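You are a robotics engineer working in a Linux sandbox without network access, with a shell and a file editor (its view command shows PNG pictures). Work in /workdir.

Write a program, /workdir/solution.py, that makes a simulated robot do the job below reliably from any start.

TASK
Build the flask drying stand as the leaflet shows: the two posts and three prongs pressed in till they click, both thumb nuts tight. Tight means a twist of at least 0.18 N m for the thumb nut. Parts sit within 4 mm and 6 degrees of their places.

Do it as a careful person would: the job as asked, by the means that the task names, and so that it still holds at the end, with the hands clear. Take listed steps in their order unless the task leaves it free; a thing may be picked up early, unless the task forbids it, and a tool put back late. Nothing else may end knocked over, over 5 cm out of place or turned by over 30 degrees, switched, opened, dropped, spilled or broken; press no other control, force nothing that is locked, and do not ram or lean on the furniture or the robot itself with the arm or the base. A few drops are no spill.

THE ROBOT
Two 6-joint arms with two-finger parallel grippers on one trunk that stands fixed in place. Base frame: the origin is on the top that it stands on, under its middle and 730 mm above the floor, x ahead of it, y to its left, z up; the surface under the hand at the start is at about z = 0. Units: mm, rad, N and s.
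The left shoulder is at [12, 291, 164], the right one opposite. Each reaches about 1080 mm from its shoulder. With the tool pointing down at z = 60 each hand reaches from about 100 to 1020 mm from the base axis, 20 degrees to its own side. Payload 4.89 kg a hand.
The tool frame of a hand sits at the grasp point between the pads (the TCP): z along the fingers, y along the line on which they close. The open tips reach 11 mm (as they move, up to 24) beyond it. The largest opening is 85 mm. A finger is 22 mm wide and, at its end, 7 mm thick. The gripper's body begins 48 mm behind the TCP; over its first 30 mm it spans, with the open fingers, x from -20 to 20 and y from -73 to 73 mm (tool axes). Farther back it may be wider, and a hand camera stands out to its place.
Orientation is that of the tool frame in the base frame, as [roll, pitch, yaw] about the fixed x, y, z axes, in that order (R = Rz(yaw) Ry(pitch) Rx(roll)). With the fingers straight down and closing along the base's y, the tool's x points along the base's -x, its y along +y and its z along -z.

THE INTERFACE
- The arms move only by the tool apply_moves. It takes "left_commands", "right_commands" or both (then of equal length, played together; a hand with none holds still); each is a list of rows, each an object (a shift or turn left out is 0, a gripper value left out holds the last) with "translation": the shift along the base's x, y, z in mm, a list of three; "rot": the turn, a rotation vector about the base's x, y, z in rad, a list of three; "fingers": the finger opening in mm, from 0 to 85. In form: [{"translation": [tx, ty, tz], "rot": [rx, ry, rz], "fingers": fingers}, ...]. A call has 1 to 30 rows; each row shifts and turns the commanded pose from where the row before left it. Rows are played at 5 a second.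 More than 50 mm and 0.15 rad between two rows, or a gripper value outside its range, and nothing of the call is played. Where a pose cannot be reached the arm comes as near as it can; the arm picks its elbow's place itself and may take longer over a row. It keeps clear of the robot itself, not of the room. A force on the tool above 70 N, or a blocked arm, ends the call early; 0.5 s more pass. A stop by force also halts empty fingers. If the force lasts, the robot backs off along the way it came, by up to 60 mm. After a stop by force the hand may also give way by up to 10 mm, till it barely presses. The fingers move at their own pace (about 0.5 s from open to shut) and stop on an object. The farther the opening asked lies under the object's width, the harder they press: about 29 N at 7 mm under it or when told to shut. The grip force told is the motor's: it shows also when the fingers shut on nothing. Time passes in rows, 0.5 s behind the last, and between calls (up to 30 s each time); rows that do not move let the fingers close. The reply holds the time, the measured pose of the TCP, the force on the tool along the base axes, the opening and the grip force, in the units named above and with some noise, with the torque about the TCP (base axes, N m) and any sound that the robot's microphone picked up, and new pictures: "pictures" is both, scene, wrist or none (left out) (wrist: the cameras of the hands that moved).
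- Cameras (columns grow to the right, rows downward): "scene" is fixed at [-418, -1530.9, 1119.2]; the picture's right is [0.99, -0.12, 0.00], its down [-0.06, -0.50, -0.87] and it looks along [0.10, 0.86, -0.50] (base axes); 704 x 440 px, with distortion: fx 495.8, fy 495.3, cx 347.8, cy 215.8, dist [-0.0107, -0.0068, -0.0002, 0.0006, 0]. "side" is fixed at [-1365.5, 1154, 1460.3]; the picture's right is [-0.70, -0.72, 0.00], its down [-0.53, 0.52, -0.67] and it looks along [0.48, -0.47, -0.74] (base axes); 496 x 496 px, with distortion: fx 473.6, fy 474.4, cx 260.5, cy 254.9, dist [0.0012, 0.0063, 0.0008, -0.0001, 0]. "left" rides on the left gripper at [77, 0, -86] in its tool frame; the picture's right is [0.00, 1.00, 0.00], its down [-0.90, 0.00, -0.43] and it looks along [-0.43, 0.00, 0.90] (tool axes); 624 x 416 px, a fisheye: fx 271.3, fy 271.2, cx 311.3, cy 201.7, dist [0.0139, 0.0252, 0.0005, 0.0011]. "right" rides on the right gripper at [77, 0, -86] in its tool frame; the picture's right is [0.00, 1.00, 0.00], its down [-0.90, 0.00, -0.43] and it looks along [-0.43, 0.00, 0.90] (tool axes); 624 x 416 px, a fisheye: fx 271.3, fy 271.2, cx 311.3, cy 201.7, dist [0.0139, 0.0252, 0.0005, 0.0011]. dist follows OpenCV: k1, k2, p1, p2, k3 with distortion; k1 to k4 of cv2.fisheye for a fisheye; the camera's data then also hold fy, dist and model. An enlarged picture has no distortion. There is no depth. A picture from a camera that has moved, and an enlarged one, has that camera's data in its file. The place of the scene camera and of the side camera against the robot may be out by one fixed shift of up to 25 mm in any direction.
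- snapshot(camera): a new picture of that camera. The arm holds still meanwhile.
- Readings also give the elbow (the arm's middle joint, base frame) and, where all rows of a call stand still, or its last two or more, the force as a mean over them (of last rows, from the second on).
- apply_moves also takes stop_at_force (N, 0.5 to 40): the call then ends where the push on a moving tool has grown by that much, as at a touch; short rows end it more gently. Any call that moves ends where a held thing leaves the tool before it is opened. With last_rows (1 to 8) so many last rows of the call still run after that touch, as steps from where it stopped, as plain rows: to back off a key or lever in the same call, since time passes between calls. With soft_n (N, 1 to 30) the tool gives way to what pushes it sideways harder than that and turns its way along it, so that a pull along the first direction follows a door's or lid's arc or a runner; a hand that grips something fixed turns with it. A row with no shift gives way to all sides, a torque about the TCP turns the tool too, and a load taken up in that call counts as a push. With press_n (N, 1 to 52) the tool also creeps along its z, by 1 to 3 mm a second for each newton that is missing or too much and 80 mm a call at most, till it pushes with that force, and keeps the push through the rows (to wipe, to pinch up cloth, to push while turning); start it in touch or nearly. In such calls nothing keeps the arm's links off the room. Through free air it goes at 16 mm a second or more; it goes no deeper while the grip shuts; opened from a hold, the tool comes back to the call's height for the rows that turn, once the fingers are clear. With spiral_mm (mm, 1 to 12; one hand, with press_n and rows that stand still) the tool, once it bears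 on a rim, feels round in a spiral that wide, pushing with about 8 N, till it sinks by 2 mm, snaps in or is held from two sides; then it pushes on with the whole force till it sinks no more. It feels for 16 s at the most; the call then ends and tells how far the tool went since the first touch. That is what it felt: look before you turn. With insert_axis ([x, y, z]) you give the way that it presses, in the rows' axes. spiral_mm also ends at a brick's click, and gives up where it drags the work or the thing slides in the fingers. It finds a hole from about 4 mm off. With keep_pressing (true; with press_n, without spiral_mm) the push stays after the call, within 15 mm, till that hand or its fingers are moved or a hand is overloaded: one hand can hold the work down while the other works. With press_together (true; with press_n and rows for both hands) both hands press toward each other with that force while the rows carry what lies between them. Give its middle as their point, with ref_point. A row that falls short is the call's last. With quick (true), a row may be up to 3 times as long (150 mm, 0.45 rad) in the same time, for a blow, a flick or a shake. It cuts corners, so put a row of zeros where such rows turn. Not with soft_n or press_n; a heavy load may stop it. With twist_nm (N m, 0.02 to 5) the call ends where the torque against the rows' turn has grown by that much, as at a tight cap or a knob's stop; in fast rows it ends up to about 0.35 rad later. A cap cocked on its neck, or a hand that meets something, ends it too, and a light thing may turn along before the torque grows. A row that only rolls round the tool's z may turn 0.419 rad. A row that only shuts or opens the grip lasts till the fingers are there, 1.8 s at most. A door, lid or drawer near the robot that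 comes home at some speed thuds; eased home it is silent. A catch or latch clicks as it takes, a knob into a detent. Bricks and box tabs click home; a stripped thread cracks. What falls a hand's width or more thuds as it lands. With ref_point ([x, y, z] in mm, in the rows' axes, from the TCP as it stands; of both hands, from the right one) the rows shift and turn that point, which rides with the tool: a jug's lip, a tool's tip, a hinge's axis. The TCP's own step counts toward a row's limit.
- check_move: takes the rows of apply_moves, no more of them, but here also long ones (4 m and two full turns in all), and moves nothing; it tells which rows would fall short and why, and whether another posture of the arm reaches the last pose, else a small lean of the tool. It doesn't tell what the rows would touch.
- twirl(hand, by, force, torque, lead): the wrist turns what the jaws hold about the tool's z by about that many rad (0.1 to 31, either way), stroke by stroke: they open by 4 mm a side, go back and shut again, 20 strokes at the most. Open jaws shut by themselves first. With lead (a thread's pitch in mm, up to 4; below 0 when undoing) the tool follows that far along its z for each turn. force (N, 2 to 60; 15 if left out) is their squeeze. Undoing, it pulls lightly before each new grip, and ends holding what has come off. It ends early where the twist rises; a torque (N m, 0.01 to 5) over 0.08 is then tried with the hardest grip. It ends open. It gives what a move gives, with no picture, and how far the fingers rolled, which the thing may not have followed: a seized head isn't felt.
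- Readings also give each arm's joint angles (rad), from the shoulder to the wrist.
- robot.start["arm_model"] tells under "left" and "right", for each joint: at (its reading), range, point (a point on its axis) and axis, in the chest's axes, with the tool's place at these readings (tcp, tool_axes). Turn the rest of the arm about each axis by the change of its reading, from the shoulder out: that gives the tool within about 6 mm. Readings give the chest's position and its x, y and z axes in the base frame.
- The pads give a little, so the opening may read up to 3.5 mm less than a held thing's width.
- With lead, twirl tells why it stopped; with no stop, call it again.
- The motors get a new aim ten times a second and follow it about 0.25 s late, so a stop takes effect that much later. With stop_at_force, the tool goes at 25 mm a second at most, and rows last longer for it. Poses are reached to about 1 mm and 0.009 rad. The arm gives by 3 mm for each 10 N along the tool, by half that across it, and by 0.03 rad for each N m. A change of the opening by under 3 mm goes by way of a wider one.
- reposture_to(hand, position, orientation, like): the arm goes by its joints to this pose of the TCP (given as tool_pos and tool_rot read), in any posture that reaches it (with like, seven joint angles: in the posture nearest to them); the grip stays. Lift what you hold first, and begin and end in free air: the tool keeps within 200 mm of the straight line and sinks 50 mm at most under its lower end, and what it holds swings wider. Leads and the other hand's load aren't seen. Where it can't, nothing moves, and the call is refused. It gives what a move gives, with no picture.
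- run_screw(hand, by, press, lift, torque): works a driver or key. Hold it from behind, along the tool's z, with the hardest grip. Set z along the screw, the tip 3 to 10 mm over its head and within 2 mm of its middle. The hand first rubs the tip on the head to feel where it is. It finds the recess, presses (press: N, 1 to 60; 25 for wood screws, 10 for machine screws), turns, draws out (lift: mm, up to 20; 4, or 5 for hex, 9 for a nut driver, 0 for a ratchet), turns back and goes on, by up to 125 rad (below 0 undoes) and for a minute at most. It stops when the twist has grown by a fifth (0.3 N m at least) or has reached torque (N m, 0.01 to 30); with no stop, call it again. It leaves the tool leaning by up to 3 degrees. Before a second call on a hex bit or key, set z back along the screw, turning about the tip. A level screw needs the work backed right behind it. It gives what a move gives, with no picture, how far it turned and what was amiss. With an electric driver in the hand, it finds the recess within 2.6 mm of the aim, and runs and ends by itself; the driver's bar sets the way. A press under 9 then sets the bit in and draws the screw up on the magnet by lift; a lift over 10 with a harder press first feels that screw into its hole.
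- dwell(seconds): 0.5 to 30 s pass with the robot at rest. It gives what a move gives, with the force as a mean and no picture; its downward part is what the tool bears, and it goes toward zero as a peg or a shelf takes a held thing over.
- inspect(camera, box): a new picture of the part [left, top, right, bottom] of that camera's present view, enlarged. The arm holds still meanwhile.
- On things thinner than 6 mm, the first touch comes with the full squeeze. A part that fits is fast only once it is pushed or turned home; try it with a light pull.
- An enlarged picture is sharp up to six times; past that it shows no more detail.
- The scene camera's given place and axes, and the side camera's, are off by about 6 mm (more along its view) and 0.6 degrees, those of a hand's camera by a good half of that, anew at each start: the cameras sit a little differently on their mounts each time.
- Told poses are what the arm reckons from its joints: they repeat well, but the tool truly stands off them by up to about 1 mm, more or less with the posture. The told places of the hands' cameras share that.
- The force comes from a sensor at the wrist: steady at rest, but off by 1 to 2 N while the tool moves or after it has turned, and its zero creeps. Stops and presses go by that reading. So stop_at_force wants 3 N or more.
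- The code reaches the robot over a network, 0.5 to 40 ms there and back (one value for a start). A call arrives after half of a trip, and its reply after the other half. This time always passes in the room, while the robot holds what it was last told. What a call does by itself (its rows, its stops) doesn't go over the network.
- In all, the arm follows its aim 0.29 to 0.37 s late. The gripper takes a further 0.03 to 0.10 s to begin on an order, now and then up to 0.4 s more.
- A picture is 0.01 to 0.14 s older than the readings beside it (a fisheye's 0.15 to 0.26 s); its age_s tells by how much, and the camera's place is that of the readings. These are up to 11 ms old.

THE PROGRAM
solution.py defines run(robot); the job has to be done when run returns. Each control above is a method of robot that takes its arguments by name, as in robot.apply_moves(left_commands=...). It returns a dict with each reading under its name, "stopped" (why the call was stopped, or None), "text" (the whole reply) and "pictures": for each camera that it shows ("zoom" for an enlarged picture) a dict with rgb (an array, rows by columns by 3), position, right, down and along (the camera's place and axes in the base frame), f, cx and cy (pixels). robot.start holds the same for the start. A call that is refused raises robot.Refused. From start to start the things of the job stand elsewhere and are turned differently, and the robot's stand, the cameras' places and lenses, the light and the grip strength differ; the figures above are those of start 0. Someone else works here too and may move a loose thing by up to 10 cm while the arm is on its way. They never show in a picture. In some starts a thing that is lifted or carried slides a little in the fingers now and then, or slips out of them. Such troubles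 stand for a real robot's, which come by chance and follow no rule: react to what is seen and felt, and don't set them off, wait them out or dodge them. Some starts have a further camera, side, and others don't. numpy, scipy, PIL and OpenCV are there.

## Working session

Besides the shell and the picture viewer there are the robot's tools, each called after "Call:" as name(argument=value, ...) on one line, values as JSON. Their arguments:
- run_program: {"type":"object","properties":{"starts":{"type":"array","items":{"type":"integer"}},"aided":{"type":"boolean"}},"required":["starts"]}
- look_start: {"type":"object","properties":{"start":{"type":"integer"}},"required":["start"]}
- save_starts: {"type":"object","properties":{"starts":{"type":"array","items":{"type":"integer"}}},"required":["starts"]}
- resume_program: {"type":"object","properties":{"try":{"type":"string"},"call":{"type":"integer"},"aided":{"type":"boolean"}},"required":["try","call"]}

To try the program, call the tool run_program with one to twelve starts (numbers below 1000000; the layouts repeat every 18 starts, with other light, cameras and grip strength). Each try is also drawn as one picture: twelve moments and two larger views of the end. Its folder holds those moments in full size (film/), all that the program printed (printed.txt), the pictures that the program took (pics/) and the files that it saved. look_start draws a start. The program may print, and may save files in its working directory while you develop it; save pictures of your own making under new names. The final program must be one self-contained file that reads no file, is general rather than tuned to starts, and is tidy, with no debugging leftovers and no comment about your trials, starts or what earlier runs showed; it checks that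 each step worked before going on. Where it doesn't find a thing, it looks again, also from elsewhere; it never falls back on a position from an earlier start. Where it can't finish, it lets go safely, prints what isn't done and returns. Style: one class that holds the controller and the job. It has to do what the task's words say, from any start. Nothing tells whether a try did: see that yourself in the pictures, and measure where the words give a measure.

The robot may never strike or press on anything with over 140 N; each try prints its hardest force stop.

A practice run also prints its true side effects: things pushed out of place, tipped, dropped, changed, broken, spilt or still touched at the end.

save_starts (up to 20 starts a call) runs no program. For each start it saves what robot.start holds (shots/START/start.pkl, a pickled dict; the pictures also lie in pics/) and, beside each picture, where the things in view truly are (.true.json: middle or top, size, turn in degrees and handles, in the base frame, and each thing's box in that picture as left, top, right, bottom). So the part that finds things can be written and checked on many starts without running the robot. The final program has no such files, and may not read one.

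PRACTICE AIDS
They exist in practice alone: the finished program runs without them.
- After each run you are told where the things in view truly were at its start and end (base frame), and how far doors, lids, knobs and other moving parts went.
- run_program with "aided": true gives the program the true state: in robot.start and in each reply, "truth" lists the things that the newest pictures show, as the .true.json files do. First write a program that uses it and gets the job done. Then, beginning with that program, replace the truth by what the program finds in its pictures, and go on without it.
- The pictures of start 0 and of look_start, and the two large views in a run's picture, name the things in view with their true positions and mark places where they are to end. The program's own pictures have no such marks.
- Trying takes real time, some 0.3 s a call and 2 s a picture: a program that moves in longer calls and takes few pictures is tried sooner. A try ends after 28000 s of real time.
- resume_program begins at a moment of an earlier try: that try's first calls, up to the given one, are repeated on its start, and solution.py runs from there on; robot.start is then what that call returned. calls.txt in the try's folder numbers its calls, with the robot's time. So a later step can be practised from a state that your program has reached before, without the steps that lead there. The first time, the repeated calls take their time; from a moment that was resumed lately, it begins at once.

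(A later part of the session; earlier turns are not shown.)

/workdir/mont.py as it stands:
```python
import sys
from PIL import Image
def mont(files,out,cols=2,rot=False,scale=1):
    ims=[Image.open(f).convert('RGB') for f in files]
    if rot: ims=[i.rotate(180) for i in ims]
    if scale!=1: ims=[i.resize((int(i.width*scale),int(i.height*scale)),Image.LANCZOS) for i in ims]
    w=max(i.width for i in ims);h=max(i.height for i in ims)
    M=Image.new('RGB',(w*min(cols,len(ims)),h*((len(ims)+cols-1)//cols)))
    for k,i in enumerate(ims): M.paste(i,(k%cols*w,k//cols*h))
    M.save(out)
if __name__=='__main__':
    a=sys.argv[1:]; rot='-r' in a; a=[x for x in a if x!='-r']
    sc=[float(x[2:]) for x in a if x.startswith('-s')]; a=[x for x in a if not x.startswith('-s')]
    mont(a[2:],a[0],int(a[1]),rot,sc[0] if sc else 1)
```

```bash
cd /workdir && cat src/c_motion.py src/d_see.py dv.py truth.py
```

```text
class StandBuilder:
    """The controller and the job."""

    def __init__(self, robot):
        self.robot = robot
        self.readings = robot.start
        self.sounds = []
        self.random = np.random.default_rng(0)
        self.things = {name: SimpleNamespace(name=name, kind=KINDS[name.split()[0]], pose=None, carrier=None)
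                       for name in NAMES}
        for name, pose in IN_HOLDER.items():
            self.things[name].pose, self.things[name].carrier = pose, 'holder'
        self.mount_error = {hand: np.zeros(6) for hand in HANDS}
        self.calibrated = set()
        self.table_colour = {}

    # ------------------------------------------------------------ state

    def call(self, control, **arguments):
        reply = getattr(self.robot, control)(**arguments)
        if 'left_tool_pos' in reply:
            self.readings = reply
        self.sounds.append(str(reply.get('heard') or ''))
        return reply

    def tool(self, hand):
        pose = shift(*self.readings[hand + '_tool_pos'])
        pose[:3, :3] = Rotation.from_euler('xyz', self.readings[hand + '_tool_rot']).as_matrix()
        return pose

    def joints(self, hand):
        return np.delete(self.readings[hand + '_joint angles'], 2)

    def gap(self, hand):
        return float(np.clip(self.readings[hand + '_finger_gap'], 0, 85))

    def pose_of(self, thing):
        """A thing's pose in the base frame; thing.pose counts from its carrier, a hand or another thing."""
        if thing.carrier is None:
            return thing.pose
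        if thing.carrier in HANDS:
            return self.tool(thing.carrier) @ thing.pose
        return self.pose_of(self.things[thing.carrier]) @ thing.pose

    def put(self, thing, pose, carrier=None):
        """Notes that a thing is at this pose of the base frame and rides on that carrier."""
        thing.carrier, thing.pose = carrier, np.eye(4)
        thing.pose = inverse(self.pose_of(thing)) @ pose

    def held_by(self, hand):
        return next((thing for thing in self.things.values() if thing.carrier == hand), None)

    def standing(self):
        """The known things that are in no hand."""
        return [thing for thing in self.things.values() if self.known(thing) and thing.carrier not in HANDS]

    def robot_spheres(self, hand, joints=None):
        """Middles and radii of the spheres that cover an arm and its hand."""
        poses, arm = forward(hand, self.joints(hand) if joints is None else joints)
        spheres = hand_spheres(self.gap(hand))
        return np.vstack([arm[0], carry(poses[0], spheres[:, :3])]), np.r_[ARM_RADII, spheres[:, 3]]

    # ------------------------------------------------------------ room to move

    def load_of(self, hand):
        thing = self.held_by(hand)
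        return None if thing is None else spheres_of(thing.kind, thing.pose)

    def slack(self, hand, joints, gap, load=None, skip=(), floor=0.0, other=True):
        """For each posture, the room left beyond the safety margins (below 0: too close).

        load: spheres of a held thing in the tool frame. skip: things that the fingers may be close to.
        floor: least height of hand and load. other: whether the other arm counts as it stands.
        """
        joints = np.atleast_2d(joints)
        if not np.isfinite(joints).all():
            return np.full(len(joints), -np.inf)
        poses, arm = forward(hand, joints)
        spheres = hand_spheres(gap) if load is None else np.vstack([hand_spheres(gap), load])
        middles = np.concatenate([arm, carry(poses, spheres[:, :3])], axis=1)
        radii = np.r_[ARM_RADII, spheres[:, 3]]
        margins = np.where(radii > 30, 14.0, np.where(radii > 10, 7.0, 1.0))
        margins[:UPPER_PARTS] = 3.0
        others, other_radii = self.robot_spheres(other_hand(hand))
        count = None if other else PEDESTAL
        gripper = len(ARM_RADII) + 4
        rooms = [
            gaps_between(middles[:, WRIST_PARTS:], radii[WRIST_PARTS:], arm[:, :UPPER_PARTS], radii[:UPPER_PARTS]) - 27,
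            gaps_between(middles[:, gripper:], radii[gripper:], arm[:, FOREARM_PARTS], radii[FOREARM_PARTS]) - 30,
            gaps_between(middles, radii, others[:count], other_radii[:count]) - 28,
            gaps_between(middles, radii, MAST[:, :3], MAST[:, 3]) - 14,
            (middles[:, UPPER_PARTS:, 2] - (radii + margins)[UPPER_PARTS:]).min(axis=1) - floor,
        ]
        low = np.flatnonzero((middles[..., 2] - radii).min(axis=0) < 320)
        low = low[low >= PEDESTAL]
        for pose, blocks, name in self.obstacles():
            chosen = low[radii[low] > 14] if name in skip else low
            chosen = chosen[(length(middles[:, chosen] - pose[:3, 3]) - radii[chosen]).min(axis=0) < span(blocks) + 40]
            if len(chosen):
                distance = distance_to_blocks(middles[:, chosen], pose, blocks) - (radii + margins)[chosen]
                rooms.append(distance.min(axis=1) - (8 if name == 'leaflet' else 0))
        return np.min(rooms, axis=0)

    def obstacles(self):
        """Pose, blocks and name of all that is in the way, with stand-ins for tall things not yet found."""
        found = [(self.pose_of(thing), thing.kind.blocks, thing.name) for thing in self.standing()]
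        return found + [(np.eye(4), zone, 'unknown') for name, zone in UNSEEN_ZONES.items()
                        if self.things[name].pose is None]

    def route(self, hand, start, end, load=None):
        """Legs of joint angles from one posture to another above the low things, or None."""
        def room(postures):
            return self.slack(hand, postures, self.gap(hand), load, floor=TRAVEL_FLOOR)

        def leg(first, last):
            return np.linspace(first, last, 2 + int(abs(last - first).max() / 0.035))

        def clear(postures):
            return room(postures[::4]).min() >= least and room(postures).min() >= least

        if room(end)[0] < -3:
            return None
        least = min(0, room(start)[0] - 1, room(end)[0] - 1)
        if clear(leg(start, end)):
            return [leg(start, end)]
        for attempt in range(160):
            shares = (0.5,) if attempt % 2 else (0.1, 0.9)
            spread = np.array([0.3, 0.3, 0.4, 0.0, 0.1, 0.8]) * min(1.5, 0.3 + attempt / 60)
            lift = self.random.uniform(0, 0.4)
            stops = [start]
            for share in shares:
                change = self.random.normal(size=6) * spread - lift * np.array([0, 0.4, 0.6, 0, 0, 0])
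                change[3] = change[1] + change[2]
                stops.append(np.clip(start + share * (end - start) + change, JOINT_LOW, JOINT_HIGH))
            stops.append(end)
            if room(stops).min() >= least:
                legs = [leg(first, last) for first, last in zip(stops, stops[1:])]
                if all(clear(postures) for postures in legs):
                    return legs
        return None

    # ------------------------------------------------------------ moving

    def play(self, hand, poses, rest=0, speed=1.0, **options):
        """Moves the tool through closely spaced poses in few rows; tells why it stopped short, or None."""
        rows, last = [], self.tool(hand)
        for pose, following in zip(poses, list(poses[1:]) + [None]):
            if following is None or (length(following[:3, 3] - last[:3, 3]) > 45 * speed
                                     or length(rotation_between(last, following)) > 0.14):
                rows.append(row(pose[:3, 3] - last[:3, 3], rotation_between(last, pose)))
                last = pose
        rows += [row()] * rest
        for first in range(0, len(rows), 30):
            stopped = self.call('apply_moves', **{hand + '_commands': rows[first:first + 30]}, **options)['stopped']
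            if stopped:
                return stopped
        return 'fell short' if length(self.tool(hand)[:3, 3] - last[:3, 3]) > 6 else None

    def move(self, hand, pose, **options):
        return self.play(hand, straight(self.tool(hand), pose)[1:], **options)

    def set_gap(self, hand, gap):
        self.call('apply_moves', **{hand + '_commands': [{'fingers': float(gap)}] * 2})

    def lowest(self, pose, gap, load=None):
        spheres = hand_spheres(gap) if load is None else np.vstack([hand_spheres(gap), load])
        return (carry(pose, spheres[:, :3])[:, 2] - spheres[:, 3]).min()

    def drawn_back(self, pose, gap, load=None):
        """The pose drawn back along the tool till hand and load are above the low things."""
        rise = max(0.0, TRAVEL_FLOOR + 12 - self.lowest(pose, gap, load))
        return pose @ shift(z=-rise / max(0.4, -pose[2, 2]))

    def rise(self, hand):
        """Takes the hand up out of the low things, the way that leaves most room."""
        here, gap, load = self.tool(hand), self.gap(hand), self.load_of(hand)
        missing = TRAVEL_FLOOR + 12 - self.lowest(here, gap, load)
        if missing < 6:
            return None
        ends = [self.drawn_back(here, gap, load), shift(z=missing) @ here]
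        rooms = [self.slack(hand, joints_for(hand, straight(here, end)), gap, load).clip(max=0).mean() for end in ends]
        return self.move(hand, ends[int(rooms[1] > rooms[0])])

    def travel(self, hand, pose):
        """Goes to a pose in free air by way of a clear route; tells whether it got there."""
        if self.rise(hand):
            return False
        legs = self.route(hand, self.joints(hand), joints_for(hand, pose)[0], self.load_of(hand))
        if legs is None:
            return False
        for postures in legs:
            last = postures is legs[-1]
            poses = list(forward(hand, postures)[0][1:-1]) + [pose if last else forward(hand, postures[-1])[0][0]]
            if self.play(hand, poses, rest=2 * last):
                return False
        return True

    def park(self, hand, postures=None):
        """Swings an arm aside, clear of these postures of the other arm; tells whether it is clear."""
        def out_of_the_way(joints):
            if postures is None:
                return True
            poses, arm = forward(other_hand(hand), postures)
            spheres = hand_spheres(85)
            middles = np.concatenate([arm, carry(poses, spheres[:, :3])], axis=1)
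            return gaps_between(middles, np.r_[ARM_RADII, spheres[:, 3]], *self.robot_spheres(hand, joints)).min() > 28

        if self.joints(hand)[0] < -1.0 and out_of_the_way(self.joints(hand)):
            return True
        for swing in (-1.8, -2.5, -1.2, -0.6, 0.0):
            joints = np.array([swing, -0.25, 1.6, 1.35, np.pi / 2, 0.0])
            if out_of_the_way(joints) and self.travel(hand, forward(hand, joints)[0][0]):
                return True
        return out_of_the_way(self.joints(hand))

    # ------------------------------------------------------------ seeing

    def view_from(self, hand, picture):
        told = shift(*picture['position'])
        told[:3, :3] = np.c_[picture['right'], picture['down'], picture['along']]
        fisheye = picture.get('model') == 'fisheye'
        if fisheye:
            colour = table_colour(picture['rgb'])
            self.table_colour[hand] = self.table_colour.get(hand, 140 * WOOD) if colour is None else colour
        image = (cv2.GaussianBlur(picture['rgb'].astype(np.float32), (0, 0), 0.6) + 8) * (WOOD / self.table_colour[hand])
        own, other = (np.column_stack(self.robot_spheres(name)) for name in (hand, other_hand(hand)))
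        return SimpleNamespace(
            hand=hand, told=told, tool=self.tool(hand), error=self.mount_error[hand], size=image.shape[:2],
            focal=np.array([picture['f'], picture.get('fy', picture['f'])]), centre=np.array([picture['cx'], picture['cy']]),
            lens=picture['dist'] if fisheye else None, image=image, colours=colour_maps(image) if fisheye else None,
            spheres=np.vstack([own[:WRIST_PARTS], other, MAST]) + [0, 0, 0, 4], fingers=finger_blocks(self.gap(hand)))

    def snapshot(self, hand):
        return self.view_from(hand, self.call('snapshot', camera=hand)['pictures'][hand])

    def enlarge(self, view, spots):
        """An enlarged picture of these points, or the view itself where that would gain little."""
        pixels = project(view, spots)
        low, high = pixels.min(axis=0), pixels.max(axis=0)
        size = max((high - low).max() + 16, 70)
        if size > 280:
            return view
        corner = np.clip((low + high - size) / 2, 0, np.array(view.size[::-1]) - size)
        box = [int(value) for value in (*corner, *(corner.astype(int) + int(size)))]
        return self.view_from(view.hand, self.call('inspect', camera=view.hand, box=box)['pictures']['zoom'])

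    def riders(self, thing):
        return [other for other in self.things.values() if other.carrier == thing.name]

    def occluders(self, *left_out):
        return [(self.pose_of(thing), thing.kind.blocks) for thing in self.things.values()
                if self.known(thing) and not any(thing is other for other in left_out)]

    def known(self, thing):
        return thing.pose is not None and (thing.carrier not in self.things or self.known(self.things[thing.carrier]))

    def probes_of(self, thing, view):
        """A thing's probes with those of what rides on it, less those that the riders hide."""
        riders, groups = self.riders(thing), {}
        for part in [thing] + riders:
            for index, (colour, spots) in enumerate(part.kind.probes):
                spots = spots if part is thing else carry(part.pose, spots)
                if riders and self.known(thing):
                    towards = carry(thing.pose, spots) - camera_pose(view)[:3, 3]
                    hits = [distance_to_hit(camera_pose(view)[:3, 3], unit(towards), self.pose_of(rider), rider.kind.blocks)
                            for rider in riders if rider is not part]
                    spots = spots[np.min(hits + [length(towards)], axis=0) >= length(towards)]
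                groups.setdefault((part.name.split()[0], index, colour), []).extend(spots)
        return [(key[2], np.array(spots)) for key, spots in groups.items() if len(spots) > 1]

    def edges_of(self, thing):
        """A thing's outlines; the holder, wood on wood, is told by those of its pegs."""
        return thing.kind.edges or [(carry(rider.pose, corners), cue) for rider in self.riders(thing)
                                    for corners, cue in rider.kind.edges]

    def candidates(self, thing, view, reach=None):
        """Poses on the table at which the view shows a thing's colours, best first; reach: about its last place."""
        probes, found = self.probes_of(thing, view), []
        if reach is None or thing.pose is None:
            area, close = TABLE, False
        else:
            x, y = self.pose_of(thing)[:2, 3]
            area, close = (x - reach, x + reach, y - reach, y + reach), reach < 30
        occluders = self.occluders(thing, *self.riders(thing))
        for rest in [self.pose_of(thing)] if close else thing.kind.rests:
            if close:
                rest = shift(-x, -y) @ rest
            upright = abs(rest[2, 2]) > 0.9
            yaws = np.arange(0, 2 * np.pi / (thing.kind.turns if upright else 1), np.radians(4.5))
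            if close or thing.name == 'leaflet':
                yaws = np.arange(-3, 4) * 0.03 if close else np.arange(-2.1, -1.0, 0.035)
            if thing.kind.turns > 4 and upright:
                yaws = [0.0]
            laid = [(colour, carry(rest, spots)) for colour, spots in probes]
            if thing.kind.edges and thing.carrier is None:
                level = turn(z=np.arctan2(rest[1, 0], rest[0, 0]) if upright else np.arctan2(rest[1, 2], rest[0, 2]))
                colour, spots = surround(thing.kind, level.T @ rest)
                laid.append((colour, carry(level, spots)))
            cell = 2.0 if close else 4.0 if span(thing.kind.blocks) > 140 else 3.0
            found += [(score, place @ rest) for score, place in match(view, laid, occluders, area, yaws, cell)]
        return sorted(found, key=lambda one: -one[0])
import pickle,glob,json,sys,re,time,os
os.environ['OMP_NUM_THREADS']='1'; os.environ['OPENBLAS_NUM_THREADS']='1'
import truth
exec(compile(''.join(open(f).read() for f in sorted(glob.glob('/workdir/src/*.py'))),'/workdir/main.py','exec'))
open('/workdir/main.py','w').write(''.join(open(f).read() for f in sorted(glob.glob('/workdir/src/*.py'))))
np.set_printoptions(suppress=True,precision=2,linewidth=200)
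def surveys():
    for d in sorted(glob.glob('/workdir/runs/01[34]_*')):
        n=int(d.split('start')[1]); yield n,pickle.load(open(d+'/survey.pkl','rb'))
def builder(readings): return StandBuilder(SimpleNamespace(start=readings))
TN={'leaflet':'drying stand leaflet','base':'drying stand base','holder':'peg holder','grid':'draining grid','shelf':'slotted shelf','cup':'brush cup','nut':'thumb nut','post':'square post','prong':'flask prong'}
def yaw_of(T): return np.degrees(np.arctan2(T[1,0],T[0,0]))
def draw(view,edges,pose,im=None,col=(255,0,255)):
    if im is None: im=np.clip(view.image*130,0,255).astype(np.uint8)[:,:,::-1].copy()
    for c,_ in edges:
        for u in project(view,outline_samples(view,carry(pose,c))[0]):
            if abs(u).max()<5000: cv2.circle(im,(int(u[0]*16),int(u[1]*16)),8,col,-1,cv2.LINE_AA,4)
    return im
import json,glob,pickle,sys
def things(s):
    out=[]
    for f in sorted(glob.glob(f'shots/{s}/pics/*.true.json')):
        for t in json.load(open(f))['things']:
            if not any(t['name']==o['name'] and t['centre']==o['centre'] for o in out): out.append(t)
    return sorted(out,key=lambda t:t['name'])
if __name__=='__main__':
  for s in sys.argv[1:]:
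    d=pickle.load(open(f'shots/{s}/start.pkl','rb'))
    print('==',s,d['left_tool_pos'],d['right_tool_pos'],d['chest position'],list(d['pictures']), d['pictures']['scene']['position'])
    for t in things(s): print('  ',t['name'],t['centre'],t['size'],t['yaw'], {k:v for k,v in t.items() if k not in('name','centre','size','yaw','box','foot_top_z','tilt')} or '')
```

View /workdir/start0/pics/000_side.png

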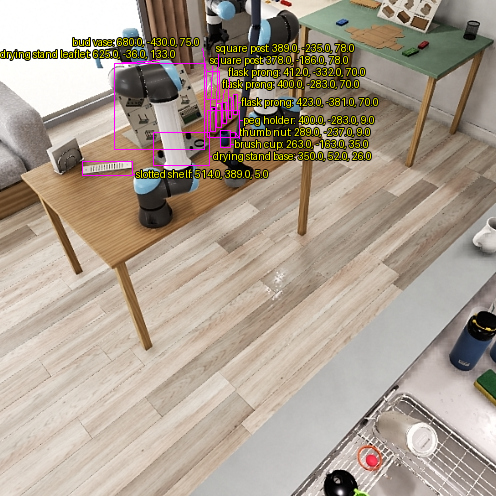

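```bash
cd /workdir && cat d3.py d4.py t_survey.py; ls runs; ls runs/003_start0 runs/008_start0 runs/004_start0 runs/005_start0 | head -150; python3 truth.py 0
```

```text
from dv import *
import collections
R=collections.defaultdict(list); tt=collections.Counter()
part=int(sys.argv[1])
for n,S in list(surveys())[part::2]:
    th=truth.things(n%18)
    for k,o in list(enumerate(S))[::2] if n%2 else list(enumerate(S))[1::2]:
        s=builder(o['readings']); v=s.view_from(o['hand'],o['pic'])
        for name in NAMES[:7]:
            thing=s.things[name]; t=time.time(); c=s.candidates(thing,v); tt[name]+=time.time()-t
            tr=[t for t in th if t['name']==TN[name.split()[0]]]
            if name=='holder' and not tr:
                pr=sorted([t for t in th if t['name']=='flask prong'],key=lambda t:-t['centre'][1]); tr=pr[:1]
            for j,(sc,T) in enumerate(c):
                t=min(tr,key=lambda t:length(T[:2,3]-t['centre'][:2])); e=T[:2,3]-t['centre'][:2]
                per=360/thing.kind.turns; dy=0 if per<20 else (yaw_of(T)-t['yaw']+per/2)%per-per/2
                el=turn(z=-np.radians(t['yaw']))[:2,:2]@e
                R[name].append((n,k,j,sc,length(e),dy,*el))
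                if j==0 and sc>0.7 and length(e)<25: thing.pose=T
pickle.dump((dict(R),tt),open(f'd3_{part}.pkl','wb'))
from dv import *
ims=[]
U,V=np.meshgrid(np.arange(-240,240.),np.arange(330,-30,-1.))
for n,S in list(surveys())[:12:2]:
    t=[t for t in truth.things(n%18) if 'leaflet' in t['name']][0]; T=shift(*t['centre'][:2])@turn(z=np.radians(t['yaw']))
    best=[]
    for k in (2,3,8,11):
        o=S[k]; v=builder(o['readings']).view_from(o['hand'],o['pic'])
        P=carry(T@shift(y=-94)@turn(x=-0.47),np.stack([U,0*U,V],-1)); uv=project(v,P).astype(np.float32)
        im=cv2.remap(np.clip(v.image*130,0,255).astype(np.uint8),uv,None,1)[:,:,::-1].copy()
        for x in(-210,210): cv2.line(im,(x+240,0),(x+240,400),(0,0,255),1)
        for z in(0,297): cv2.line(im,(0,330-z),(480,330-z),(0,0,255),1)
        ims.append(im)
cv2.imwrite('v/a.png',cv2.resize(np.vstack([np.hstack(ims[i:i+4]) for i in range(0,16,4)]),None,fx=.8,fy=.8,interpolation=cv2.INTER_AREA))

import pickle,time
def run(robot):
    s=StandBuilder(robot); out=[]
    def snap(h):
        p=s.call('snapshot',camera=h)['pictures'][h]
        out.append(dict(hand=h,pic=p,readings={k:v for k,v in s.readings.items() if k not in('pictures','arm_model')}))
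    for h in HANDS:
        T=s.tool(h); T[2,3]=430; print(s.move(h,T,rest=2)); snap(h)
    for h in HANDS:
        m=MIRROR[h][1]; t=time.process_time()
        print('park',s.park(other_hand(h)),time.process_time()-t)
        for x,y,z,yaw in((400,-150,430,0),(400,-150,430,-90),(420,-150,430,180),(330,-50,430,90),(450,-400,430,-150),(200,200,430,180)):
            t=time.process_time()
            ok=s.travel(h,shift(x,y*m,z)@turn(z=np.radians(yaw)*m)@DOWN); print(h,x,y,yaw,ok,s.joints(h),time.process_time()-t)
            if ok: snap(h)
    pickle.dump(out,open('survey.pkl','wb'))
002_start0
003_start0
004_start0
005_start0
006_start0
007_start0
008_start0
009_start0
010_start0
011_start0
012_start0
013_start19
014_start21
014_start22
014_start23
014_start24
014_start26
014_start27
014_start28
014_start30
014_start32
014_start33
014_start34
014_start35
runs/003_start0:
base0.pkl
base0.png
base1.pkl
base1.png
base10.pkl
base10.png
base11.pkl
base11.png
base2.pkl
base2.png
base3.pkl
base3.png
base4.pkl
base4.png
base5.pkl
base5.png
base6.pkl
base6.png
base7.pkl
base7.png
base8.pkl
base8.png
base9.pkl
base9.png
calls.txt
cup0.pkl
cup0.png
cup1.pkl
cup1.png
cup2.pkl
cup2.png
film
film.png
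grid0.pkl
grid0.png
grid1.pkl
grid1.png
grid2.pkl
grid2.png
nut0.pkl
nut0.png
nut1.pkl
nut1.png
nut2.pkl
nut2.png
pegs0.pkl
pegs0.png
pegs1.pkl
pegs1.png
pegs2.pkl
pegs2.png
pegs3.pkl
pegs3.png
pegs4.pkl
pegs4.png
pegs5.pkl
pegs5.png
pics
postfoot.pkl
postfoot.png
posttop.pkl
posttop.png
printed.txt
prongfoot.pkl
prongfoot.png
prongtop.pkl
prongtop.png
rd0.pkl
rd0.png
rd1.pkl
rd1.png
ring0.pkl
ring0.png
ring1.pkl
ring1.png
shelf0.pkl
shelf0.png
shelf1.pkl
shelf1.png
shelf2.pkl
shelf2.png
shelf3.pkl
shelf3.png
shelfhole.pkl
shelfhole.png
solution.py
sq0.pkl
sq0.png
sq1.pkl
sq1.png

runs/004_start0:
c1.pkl
c1.png
c2.pkl
c2.png
c3.pkl
c3.png
calls.txt
film
film.png
g0.pkl
g0.png
g1.pkl
g1.png
g2.pkl
g2.png
g3.pkl
g3.png
p10.pkl
p10.png
p11.pkl
p11.png
p20.pkl
p20.png
p21.pkl
p21.png
p30.pkl
p30.png
p31.pkl
p31.png
p40.pkl
p40.png
p41.pkl
p41.png
pics
printed.txt
solution.py

runs/005_start0:
calls.txt
film
film.png
pics
printed.txt
s1.pkl
s1.png
s2.pkl
s2.png
s3.pkl
s3.png
solution.py

runs/008_start0:
calls.txt
film
film.png
p10.pkl
p10.png
== 0 [553.2, 91.8, 274.1] [549.1, -380.9, 327.1] [0.0, -0.2, 164.0] ['scene', 'right', 'left', 'side'] [ -418.  -1530.9  1119.2]
   brush cup [263.0, -163.0, 35.0] [48.0, 48.0, 70.0] -110.0 
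   bud vase [680.0, -430.0, 75.0] [69.0, 69.0, 150.0] -90.0 
   draining grid [181.0, 263.0, 5.0] [182.0, 56.0, 10.0] -87.0 
   drying stand base [350.0, 52.0, 26.0] [260.0, 150.0, 52.0] -82.0 
   drying stand leaflet [625.0, -36.0, 133.0] [420.0, 193.0, 265.0] -90.0 
   flask prong [400.0, -283.0, 70.0] [16.0, 16.0, 128.0] -77.0 
   flask prong [412.0, -332.0, 70.0] [16.0, 16.0, 128.0] -77.0 
   flask prong [423.0, -381.0, 70.0] [16.0, 16.0, 128.0] -77.0 
   peg holder [400.0, -283.0, 9.0] [250.0, 50.0, 18.0] -77.0 
   slotted shelf [514.0, 389.0, 5.0] [236.0, 56.0, 10.0] -123.0 
   square post [378.0, -186.0, 78.0] [14.0, 14.0, 146.0] -77.0 
   square post [389.0, -235.0, 78.0] [14.0, 14.0, 146.0] -77.0 
   thumb nut [289.0, -237.0, 9.0] [28.0, 28.0, 18.0] -122.0 
   thumb nut [561.0, -334.0, 9.0] [28.0, 28.0, 18.0] 146.0 
```

```bash
cd /workdir && ls runs/008_start0 runs/009_start0 runs/01[012]_start0 | tr '\n' ' '; cat lib0.py | head -120; cat runs/008_start0/solution.py | tail -75
```

```text
runs/008_start0: calls.txt film film.png p10.pkl p10.png p11.pkl p11.png p12.pkl p12.png p20.pkl p20.png p21.pkl p21.png p22.pkl p22.png p30.pkl p30.png p31.pkl p31.png p32.pkl p32.png p40.pkl p40.png p41.pkl p41.png p42.pkl p42.png pics printed.txt solution.py  runs/009_start0: calls.txt film film.png hand0.pkl hand0.png hand1.pkl hand1.png hand2.pkl hand2.png mast0.pkl mast0.png mast1.pkl mast1.png pics printed.txt solution.py  runs/010_start0: calls.txt film film.png pics printed.txt solution.py  runs/011_start0: calls.txt film film.png pics printed.txt solution.py  runs/012_start0: calls.txt checks.pkl film film.png pics printed.txt solution.py import numpy as np, cv2, pickle
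from scipy.spatial.transform import Rotation as Rot
def Rz(a): return Rot.from_rotvec([0,0,a]).as_matrix()
def Ry(a): return Rot.from_rotvec([0,a,0]).as_matrix()
def Rx(a): return Rot.from_rotvec([a,0,0]).as_matrix()
DOWN=np.diag([-1.,1,-1])
class X:
    def __init__(s,robot):
        s.r=robot; s.last=robot.start; s.n=0
    def pose(s,h):
        return np.array(s.last[h+'_tool_pos']), Rot.from_euler('xyz',s.last[h+'_tool_rot']).as_matrix()
    def call(s,name,**k):
        r=getattr(s.r,name)(**k)
        if 'left_tool_pos' in r: s.last=r
        return r
    def go(s,h,p,R=None,f=None,step=45,rstep=0.14,hold=0,**k):
        p0,R0=s.pose(h)
        if R is None: R=R0
        d=np.array(p,float)-p0; rv=Rot.from_matrix(R@R0.T).as_rotvec()
        n=max(1,int(np.ceil(max(np.linalg.norm(d)/step,np.linalg.norm(rv)/rstep))))
        rows=[dict(translation=(d/n).tolist(),rot=(rv/n).tolist()) for _ in range(n)]+[dict(translation=[0,0,0]) for _ in range(hold)]
        if f is not None:
            for r in rows: r['fingers']=f
        for i in range(0,len(rows),30):
            r=s.call('apply_moves',**{h+'_commands':rows[i:i+30]},**k)
            if r['stopped']: print('STOP',r['stopped']); break
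        return r
    def save(s,name,pic):
        cv2.imwrite(name+'.png',pic['rgb'][:,:,::-1]); pickle.dump(pic,open(name+'.pkl','wb'))
    def snap(s,h,name):
        r=s.call('snapshot',camera=h); s.save(name,r['pictures'][h]); return r
    def zoom(s,h,box,name):
        r=s.call('inspect',camera=h,box=box); s.save(name,r['pictures']['zoom']); return r
def project(pic,P):
    P=np.atleast_2d(P)
    c=(P-pic['position'])@np.array([pic['right'],pic['down'],pic['along']]).T
    if pic.get('model')=='fisheye':
        r=np.hypot(c[:,0],c[:,1])+1e-9; th=np.arctan2(r,c[:,2]); k=pic['dist']
        s=th*(1+k[0]*th**2+k[1]*th**4+k[2]*th**6+k[3]*th**8)/r
    else: s=1/c[:,2]
    return np.c_[pic['cx']+pic['f']*c[:,0]*s, pic['cy']+pic.get('fy',pic['f'])*c[:,1]*s]
def campic(x,h):
    p,R=x.pose(h); d=dict(f=271.3,fy=271.2,cx=311.3,cy=201.7,dist=[0.0139,0.0252,0.0005,0.0011],model='fisheye')
    a=np.radians(25.5)
    d['position']=p+R@[77,0,-86]; d['right']=R[:,1]; d['down']=R@[-np.cos(a),0,-np.sin(a)]; d['along']=R@[-np.sin(a),0,np.cos(a)]
    return d
def zoomat(x,h,P,rad,name):
    c=campic(x,h); u=project(c,np.array(P,float))[0]; r=max(rad/np.linalg.norm(c['position']-P)*c['f'],30)
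    box=[int(max(0,u[0]-r)),int(max(0,u[1]-r)),int(min(624,u[0]+r)),int(min(416,u[1]+r))]
    q=x.call('inspect',camera=h,box=box); pic=q['pictures']['zoom']; pic['tool']=x.pose(h); pic['hand']=h; pic['joints']=x.last[h+'_joint angles']; pic['gap']=x.last[h+'_finger_gap']
    x.save(name,pic); print(name,box,q['text'][:20],pic['f'],pic['rgb'].shape)
def lookfrom(x,h,P,dist,yaw,elev,**k):
    """camera at dist from P, line of sight elev off vertical, P a little above the picture centre"""
    R=Rz(yaw)@Ry(-(elev-np.radians(18)))@DOWN
    d=Rz(yaw)@np.array([np.sin(elev),0,-np.cos(elev)])
    cam=np.array(P)-d*dist
    return x.go(h,cam-R@[77,0,-86],R,hold=2,**k)
def brief(r,h,tag=''):
    extra=[l for l in r['text'].split('\n') if not l.startswith(('left_','right_','chest','t:')) and 'joints allow' not in l]
    print(f"{tag:10s} t={r['t']} p={r[h+'_tool_pos']} F={r[h+'_ft_force']} T={r[h+'_wrist_torque']} gap={r[h+'_finger_gap']} g={r[h+'_finger_force']} stop={r['stopped']}",extra)
def exact(x,h,p,R,n=3,verbose=False):
    for i in range(n):
        r=x.go(h,p,R,hold=1); q,Q=x.pose(h)
        e=q-p; a=Rot.from_matrix(Q@R.T).as_rotvec()
        if verbose: print('   err',e.round(2),(a*1000).round(1))
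        if abs(e).max()<0.25 and abs(a).max()<0.002: break
    return r
def reach(w): return 11+np.sqrt(57.1**2-(w/2-4.9)**2)-43
def T(yaw): return Rz(np.radians(yaw))@DOWN
def fingers(x,h,f): return x.call('apply_moves',**{h+'_commands':[dict(fingers=f),dict(fingers=f)]})
def up(x,h,z):
    p,R=x.pose(h); return x.go(h,[p[0],p[1],z],R)
def press(x,h,n,rows=5,**k): return x.call('apply_moves',**{h+'_commands':[dict(translation=[0,0,0])]*rows},press_n=n,**k)
def touch(x,h,d,f=5,step=2):
    n=int(np.ceil(d/step)); return x.call('apply_moves',**{h+'_commands':[dict(translation=[0,0,-d/n])]*n},stop_at_force=f)
def B(x,y,z=0): return np.array([349.6,51.84,0])+Rz(np.radians(-81.91))@[x,y,z]
def H(x,z=0): return np.array([400.4,-283.7,0])+Rz(np.radians(-76.8))@[x,0,z]
        cv2.imwrite(name+'.png',pic['rgb'][:,:,::-1]); pickle.dump(pic,open(name+'.pkl','wb'))
    def snap(s,h,name):
        r=s.call('snapshot',camera=h); s.save(name,r['pictures'][h]); return r
    def zoom(s,h,box,name):
        r=s.call('inspect',camera=h,box=box); s.save(name,r['pictures']['zoom']); return r
def project(pic,P):
    P=np.atleast_2d(P)
    c=(P-pic['position'])@np.array([pic['right'],pic['down'],pic['along']]).T
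    if pic.get('model')=='fisheye':
        r=np.hypot(c[:,0],c[:,1])+1e-9; th=np.arctan2(r,c[:,2]); k=pic['dist']
        s=th*(1+k[0]*th**2+k[1]*th**4+k[2]*th**6+k[3]*th**8)/r
    else: s=1/c[:,2]
    return np.c_[pic['cx']+pic['f']*c[:,0]*s, pic['cy']+pic.get('fy',pic['f'])*c[:,1]*s]
def campic(x,h):
    p,R=x.pose(h); d=dict(f=271.3,fy=271.2,cx=311.3,cy=201.7,dist=[0.0139,0.0252,0.0005,0.0011],model='fisheye')
    a=np.radians(25.5)
    d['position']=p+R@[77,0,-86]; d['right']=R[:,1]; d['down']=R@[-np.cos(a),0,-np.sin(a)]; d['along']=R@[-np.sin(a),0,np.cos(a)]
    return d
def zoomat(x,h,P,rad,name):
    c=campic(x,h); u=project(c,np.array(P,float))[0]; r=max(rad/np.linalg.norm(c['position']-P)*c['f'],30)
    box=[int(max(0,u[0]-r)),int(max(0,u[1]-r)),int(min(624,u[0]+r)),int(min(416,u[1]+r))]
    q=x.call('inspect',camera=h,box=box); pic=q['pictures']['zoom']; pic['tool']=x.pose(h); pic['hand']=h; pic['joints']=x.last[h+'_joint angles']; pic['gap']=x.last[h+'_finger_gap']
    x.save(name,pic); print(name,box,q['text'][:20],pic['f'],pic['rgb'].shape)
def lookfrom(x,h,P,dist,yaw,elev,**k):
    """camera at dist from P, line of sight elev off vertical, P a little above the picture centre"""
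    R=Rz(yaw)@Ry(-(elev-np.radians(18)))@DOWN
    d=Rz(yaw)@np.array([np.sin(elev),0,-np.cos(elev)])
    cam=np.array(P)-d*dist
    return x.go(h,cam-R@[77,0,-86],R,hold=2,**k)
def brief(r,h,tag=''):
    extra=[l for l in r['text'].split('\n') if not l.startswith(('left_','right_','chest','t:')) and 'joints allow' not in l]
    print(f"{tag:10s} t={r['t']} p={r[h+'_tool_pos']} F={r[h+'_ft_force']} T={r[h+'_wrist_torque']} gap={r[h+'_finger_gap']} g={r[h+'_finger_force']} stop={r['stopped']}",extra)
def exact(x,h,p,R,n=3,verbose=False):
    for i in range(n):
        r=x.go(h,p,R,hold=1); q,Q=x.pose(h)
        e=q-p; a=Rot.from_matrix(Q@R.T).as_rotvec()
        if verbose: print('   err',e.round(2),(a*1000).round(1))
        if abs(e).max()<0.25 and abs(a).max()<0.002: break
    return r
def reach(w): return 11+np.sqrt(57.1**2-(w/2-4.9)**2)-43
def T(yaw): return Rz(np.radians(yaw))@DOWN
def fingers(x,h,f): return x.call('apply_moves',**{h+'_commands':[dict(fingers=f),dict(fingers=f)]})
def up(x,h,z):
    p,R=x.pose(h); return x.go(h,[p[0],p[1],z],R)
def press(x,h,n,rows=5,**k): return x.call('apply_moves',**{h+'_commands':[dict(translation=[0,0,0])]*rows},press_n=n,**k)
def touch(x,h,d,f=5,step=2):
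    n=int(np.ceil(d/step)); return x.call('apply_moves',**{h+'_commands':[dict(translation=[0,0,-d/n])]*n},stop_at_force=f)
def B(x,y,z=0): return np.array([349.6,51.84,0])+Rz(np.radians(-81.91))@[x,y,z]
def H(x,z=0): return np.array([400.4,-283.7,0])+Rz(np.radians(-76.8))@[x,0,z]
def B(x,y,z=0): return np.array([349.3,51.4,0])+Rz(np.radians(-81.91))@[x,y,z]
def H(x,z=0): return np.array([399.4,-283.2,0])+Rz(np.radians(-76.3))@[x,0,z]
def tr(x,names): return [(t['name'],t['centre'],t['yaw'],t['tilt']) for t in x.call('snapshot',camera='right')['truth'] if t['name'] in names]
def run(robot):
    x=X(robot); h='right'
    r=x.call('dwell',seconds=0.5)
    for i in range(4):
        r=x.call('twirl',hand=h,by=6.0,force=15,torque=0.25,lead=1.0); brief(r,h,'twirl'); print('    ',r['right_joint angles'][-1],tr(x,['thumb nut']))
        if r['stopped']: break
    brief(fingers(x,h,45),h,'open'); up(x,h,300)
    zt=reach(28)+3; N=np.array([561,-334,0]); bx=100
    x.go(h,[400,-200,330],T(40));x.go(h,N+[0,0,330],T(0),f=55); x.go(h,N+[0,0,80]); exact(x,h,N+[0,0,zt],T(0),1); brief(fingers(x,h,0),h,'shut'); up(x,h,260)
    exact(x,h,B(bx,45,260),T(8),1); exact(x,h,B(bx,45,zt+170+8),T(8),1,verbose=True)
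    brief(touch(x,h,22,4),h,'touch'); brief(press(x,h,5),h,'press')
    for i in range(5):
        r=x.call('twirl',hand=h,by=31.0,force=15,torque=0.25,lead=1.0); brief(r,h,'twirl'); print('    ',r['right_joint angles'][-1],tr(x,['thumb nut']))
        if r['stopped'] and 'off' not in r['stopped']: break
    brief(fingers(x,h,45),h,'open'); up(x,h,300)
    for k,(hx,bx) in enumerate([(0,-95),(50,-30),(100,35)]):
        x.go(h,H(hx,300),T(13.7),f=26); exact(x,h,H(hx,136),T(13.7),1); brief(fingers(x,h,0),h,'shut'); brief(up(x,h,330),h,'up'); x.snap(h,f'p1{k}')
        exact(x,h,B(bx,-36,330),T(8.09),1); exact(x,h,B(bx,-36,130+46),T(8.09),1,verbose=True); x.snap(h,f'p2{k}')
        zoomat(x,h,B(bx,-36,50),30,f'p3{k}')
        brief(touch(x,h,24,4),h,'touch')
        for n in (5,10,15,20):
            brief(press(x,h,n,5),h,f'press{n}')
        brief(fingers(x,h,26),h,'open'); up(x,h,300); x.snap(h,f'p4{k}')
```

```bash
cd /workdir && python3 mont.py -s0.62 v/a.png 4 runs/004_start0/{g0,g1,g2,g3,c1,c2,c3,p10,p11,p20,p21,p30}.png runs/005_start0/s{1,2,3}.png runs/008_start0/p10.png
```

```text
(no output)
```

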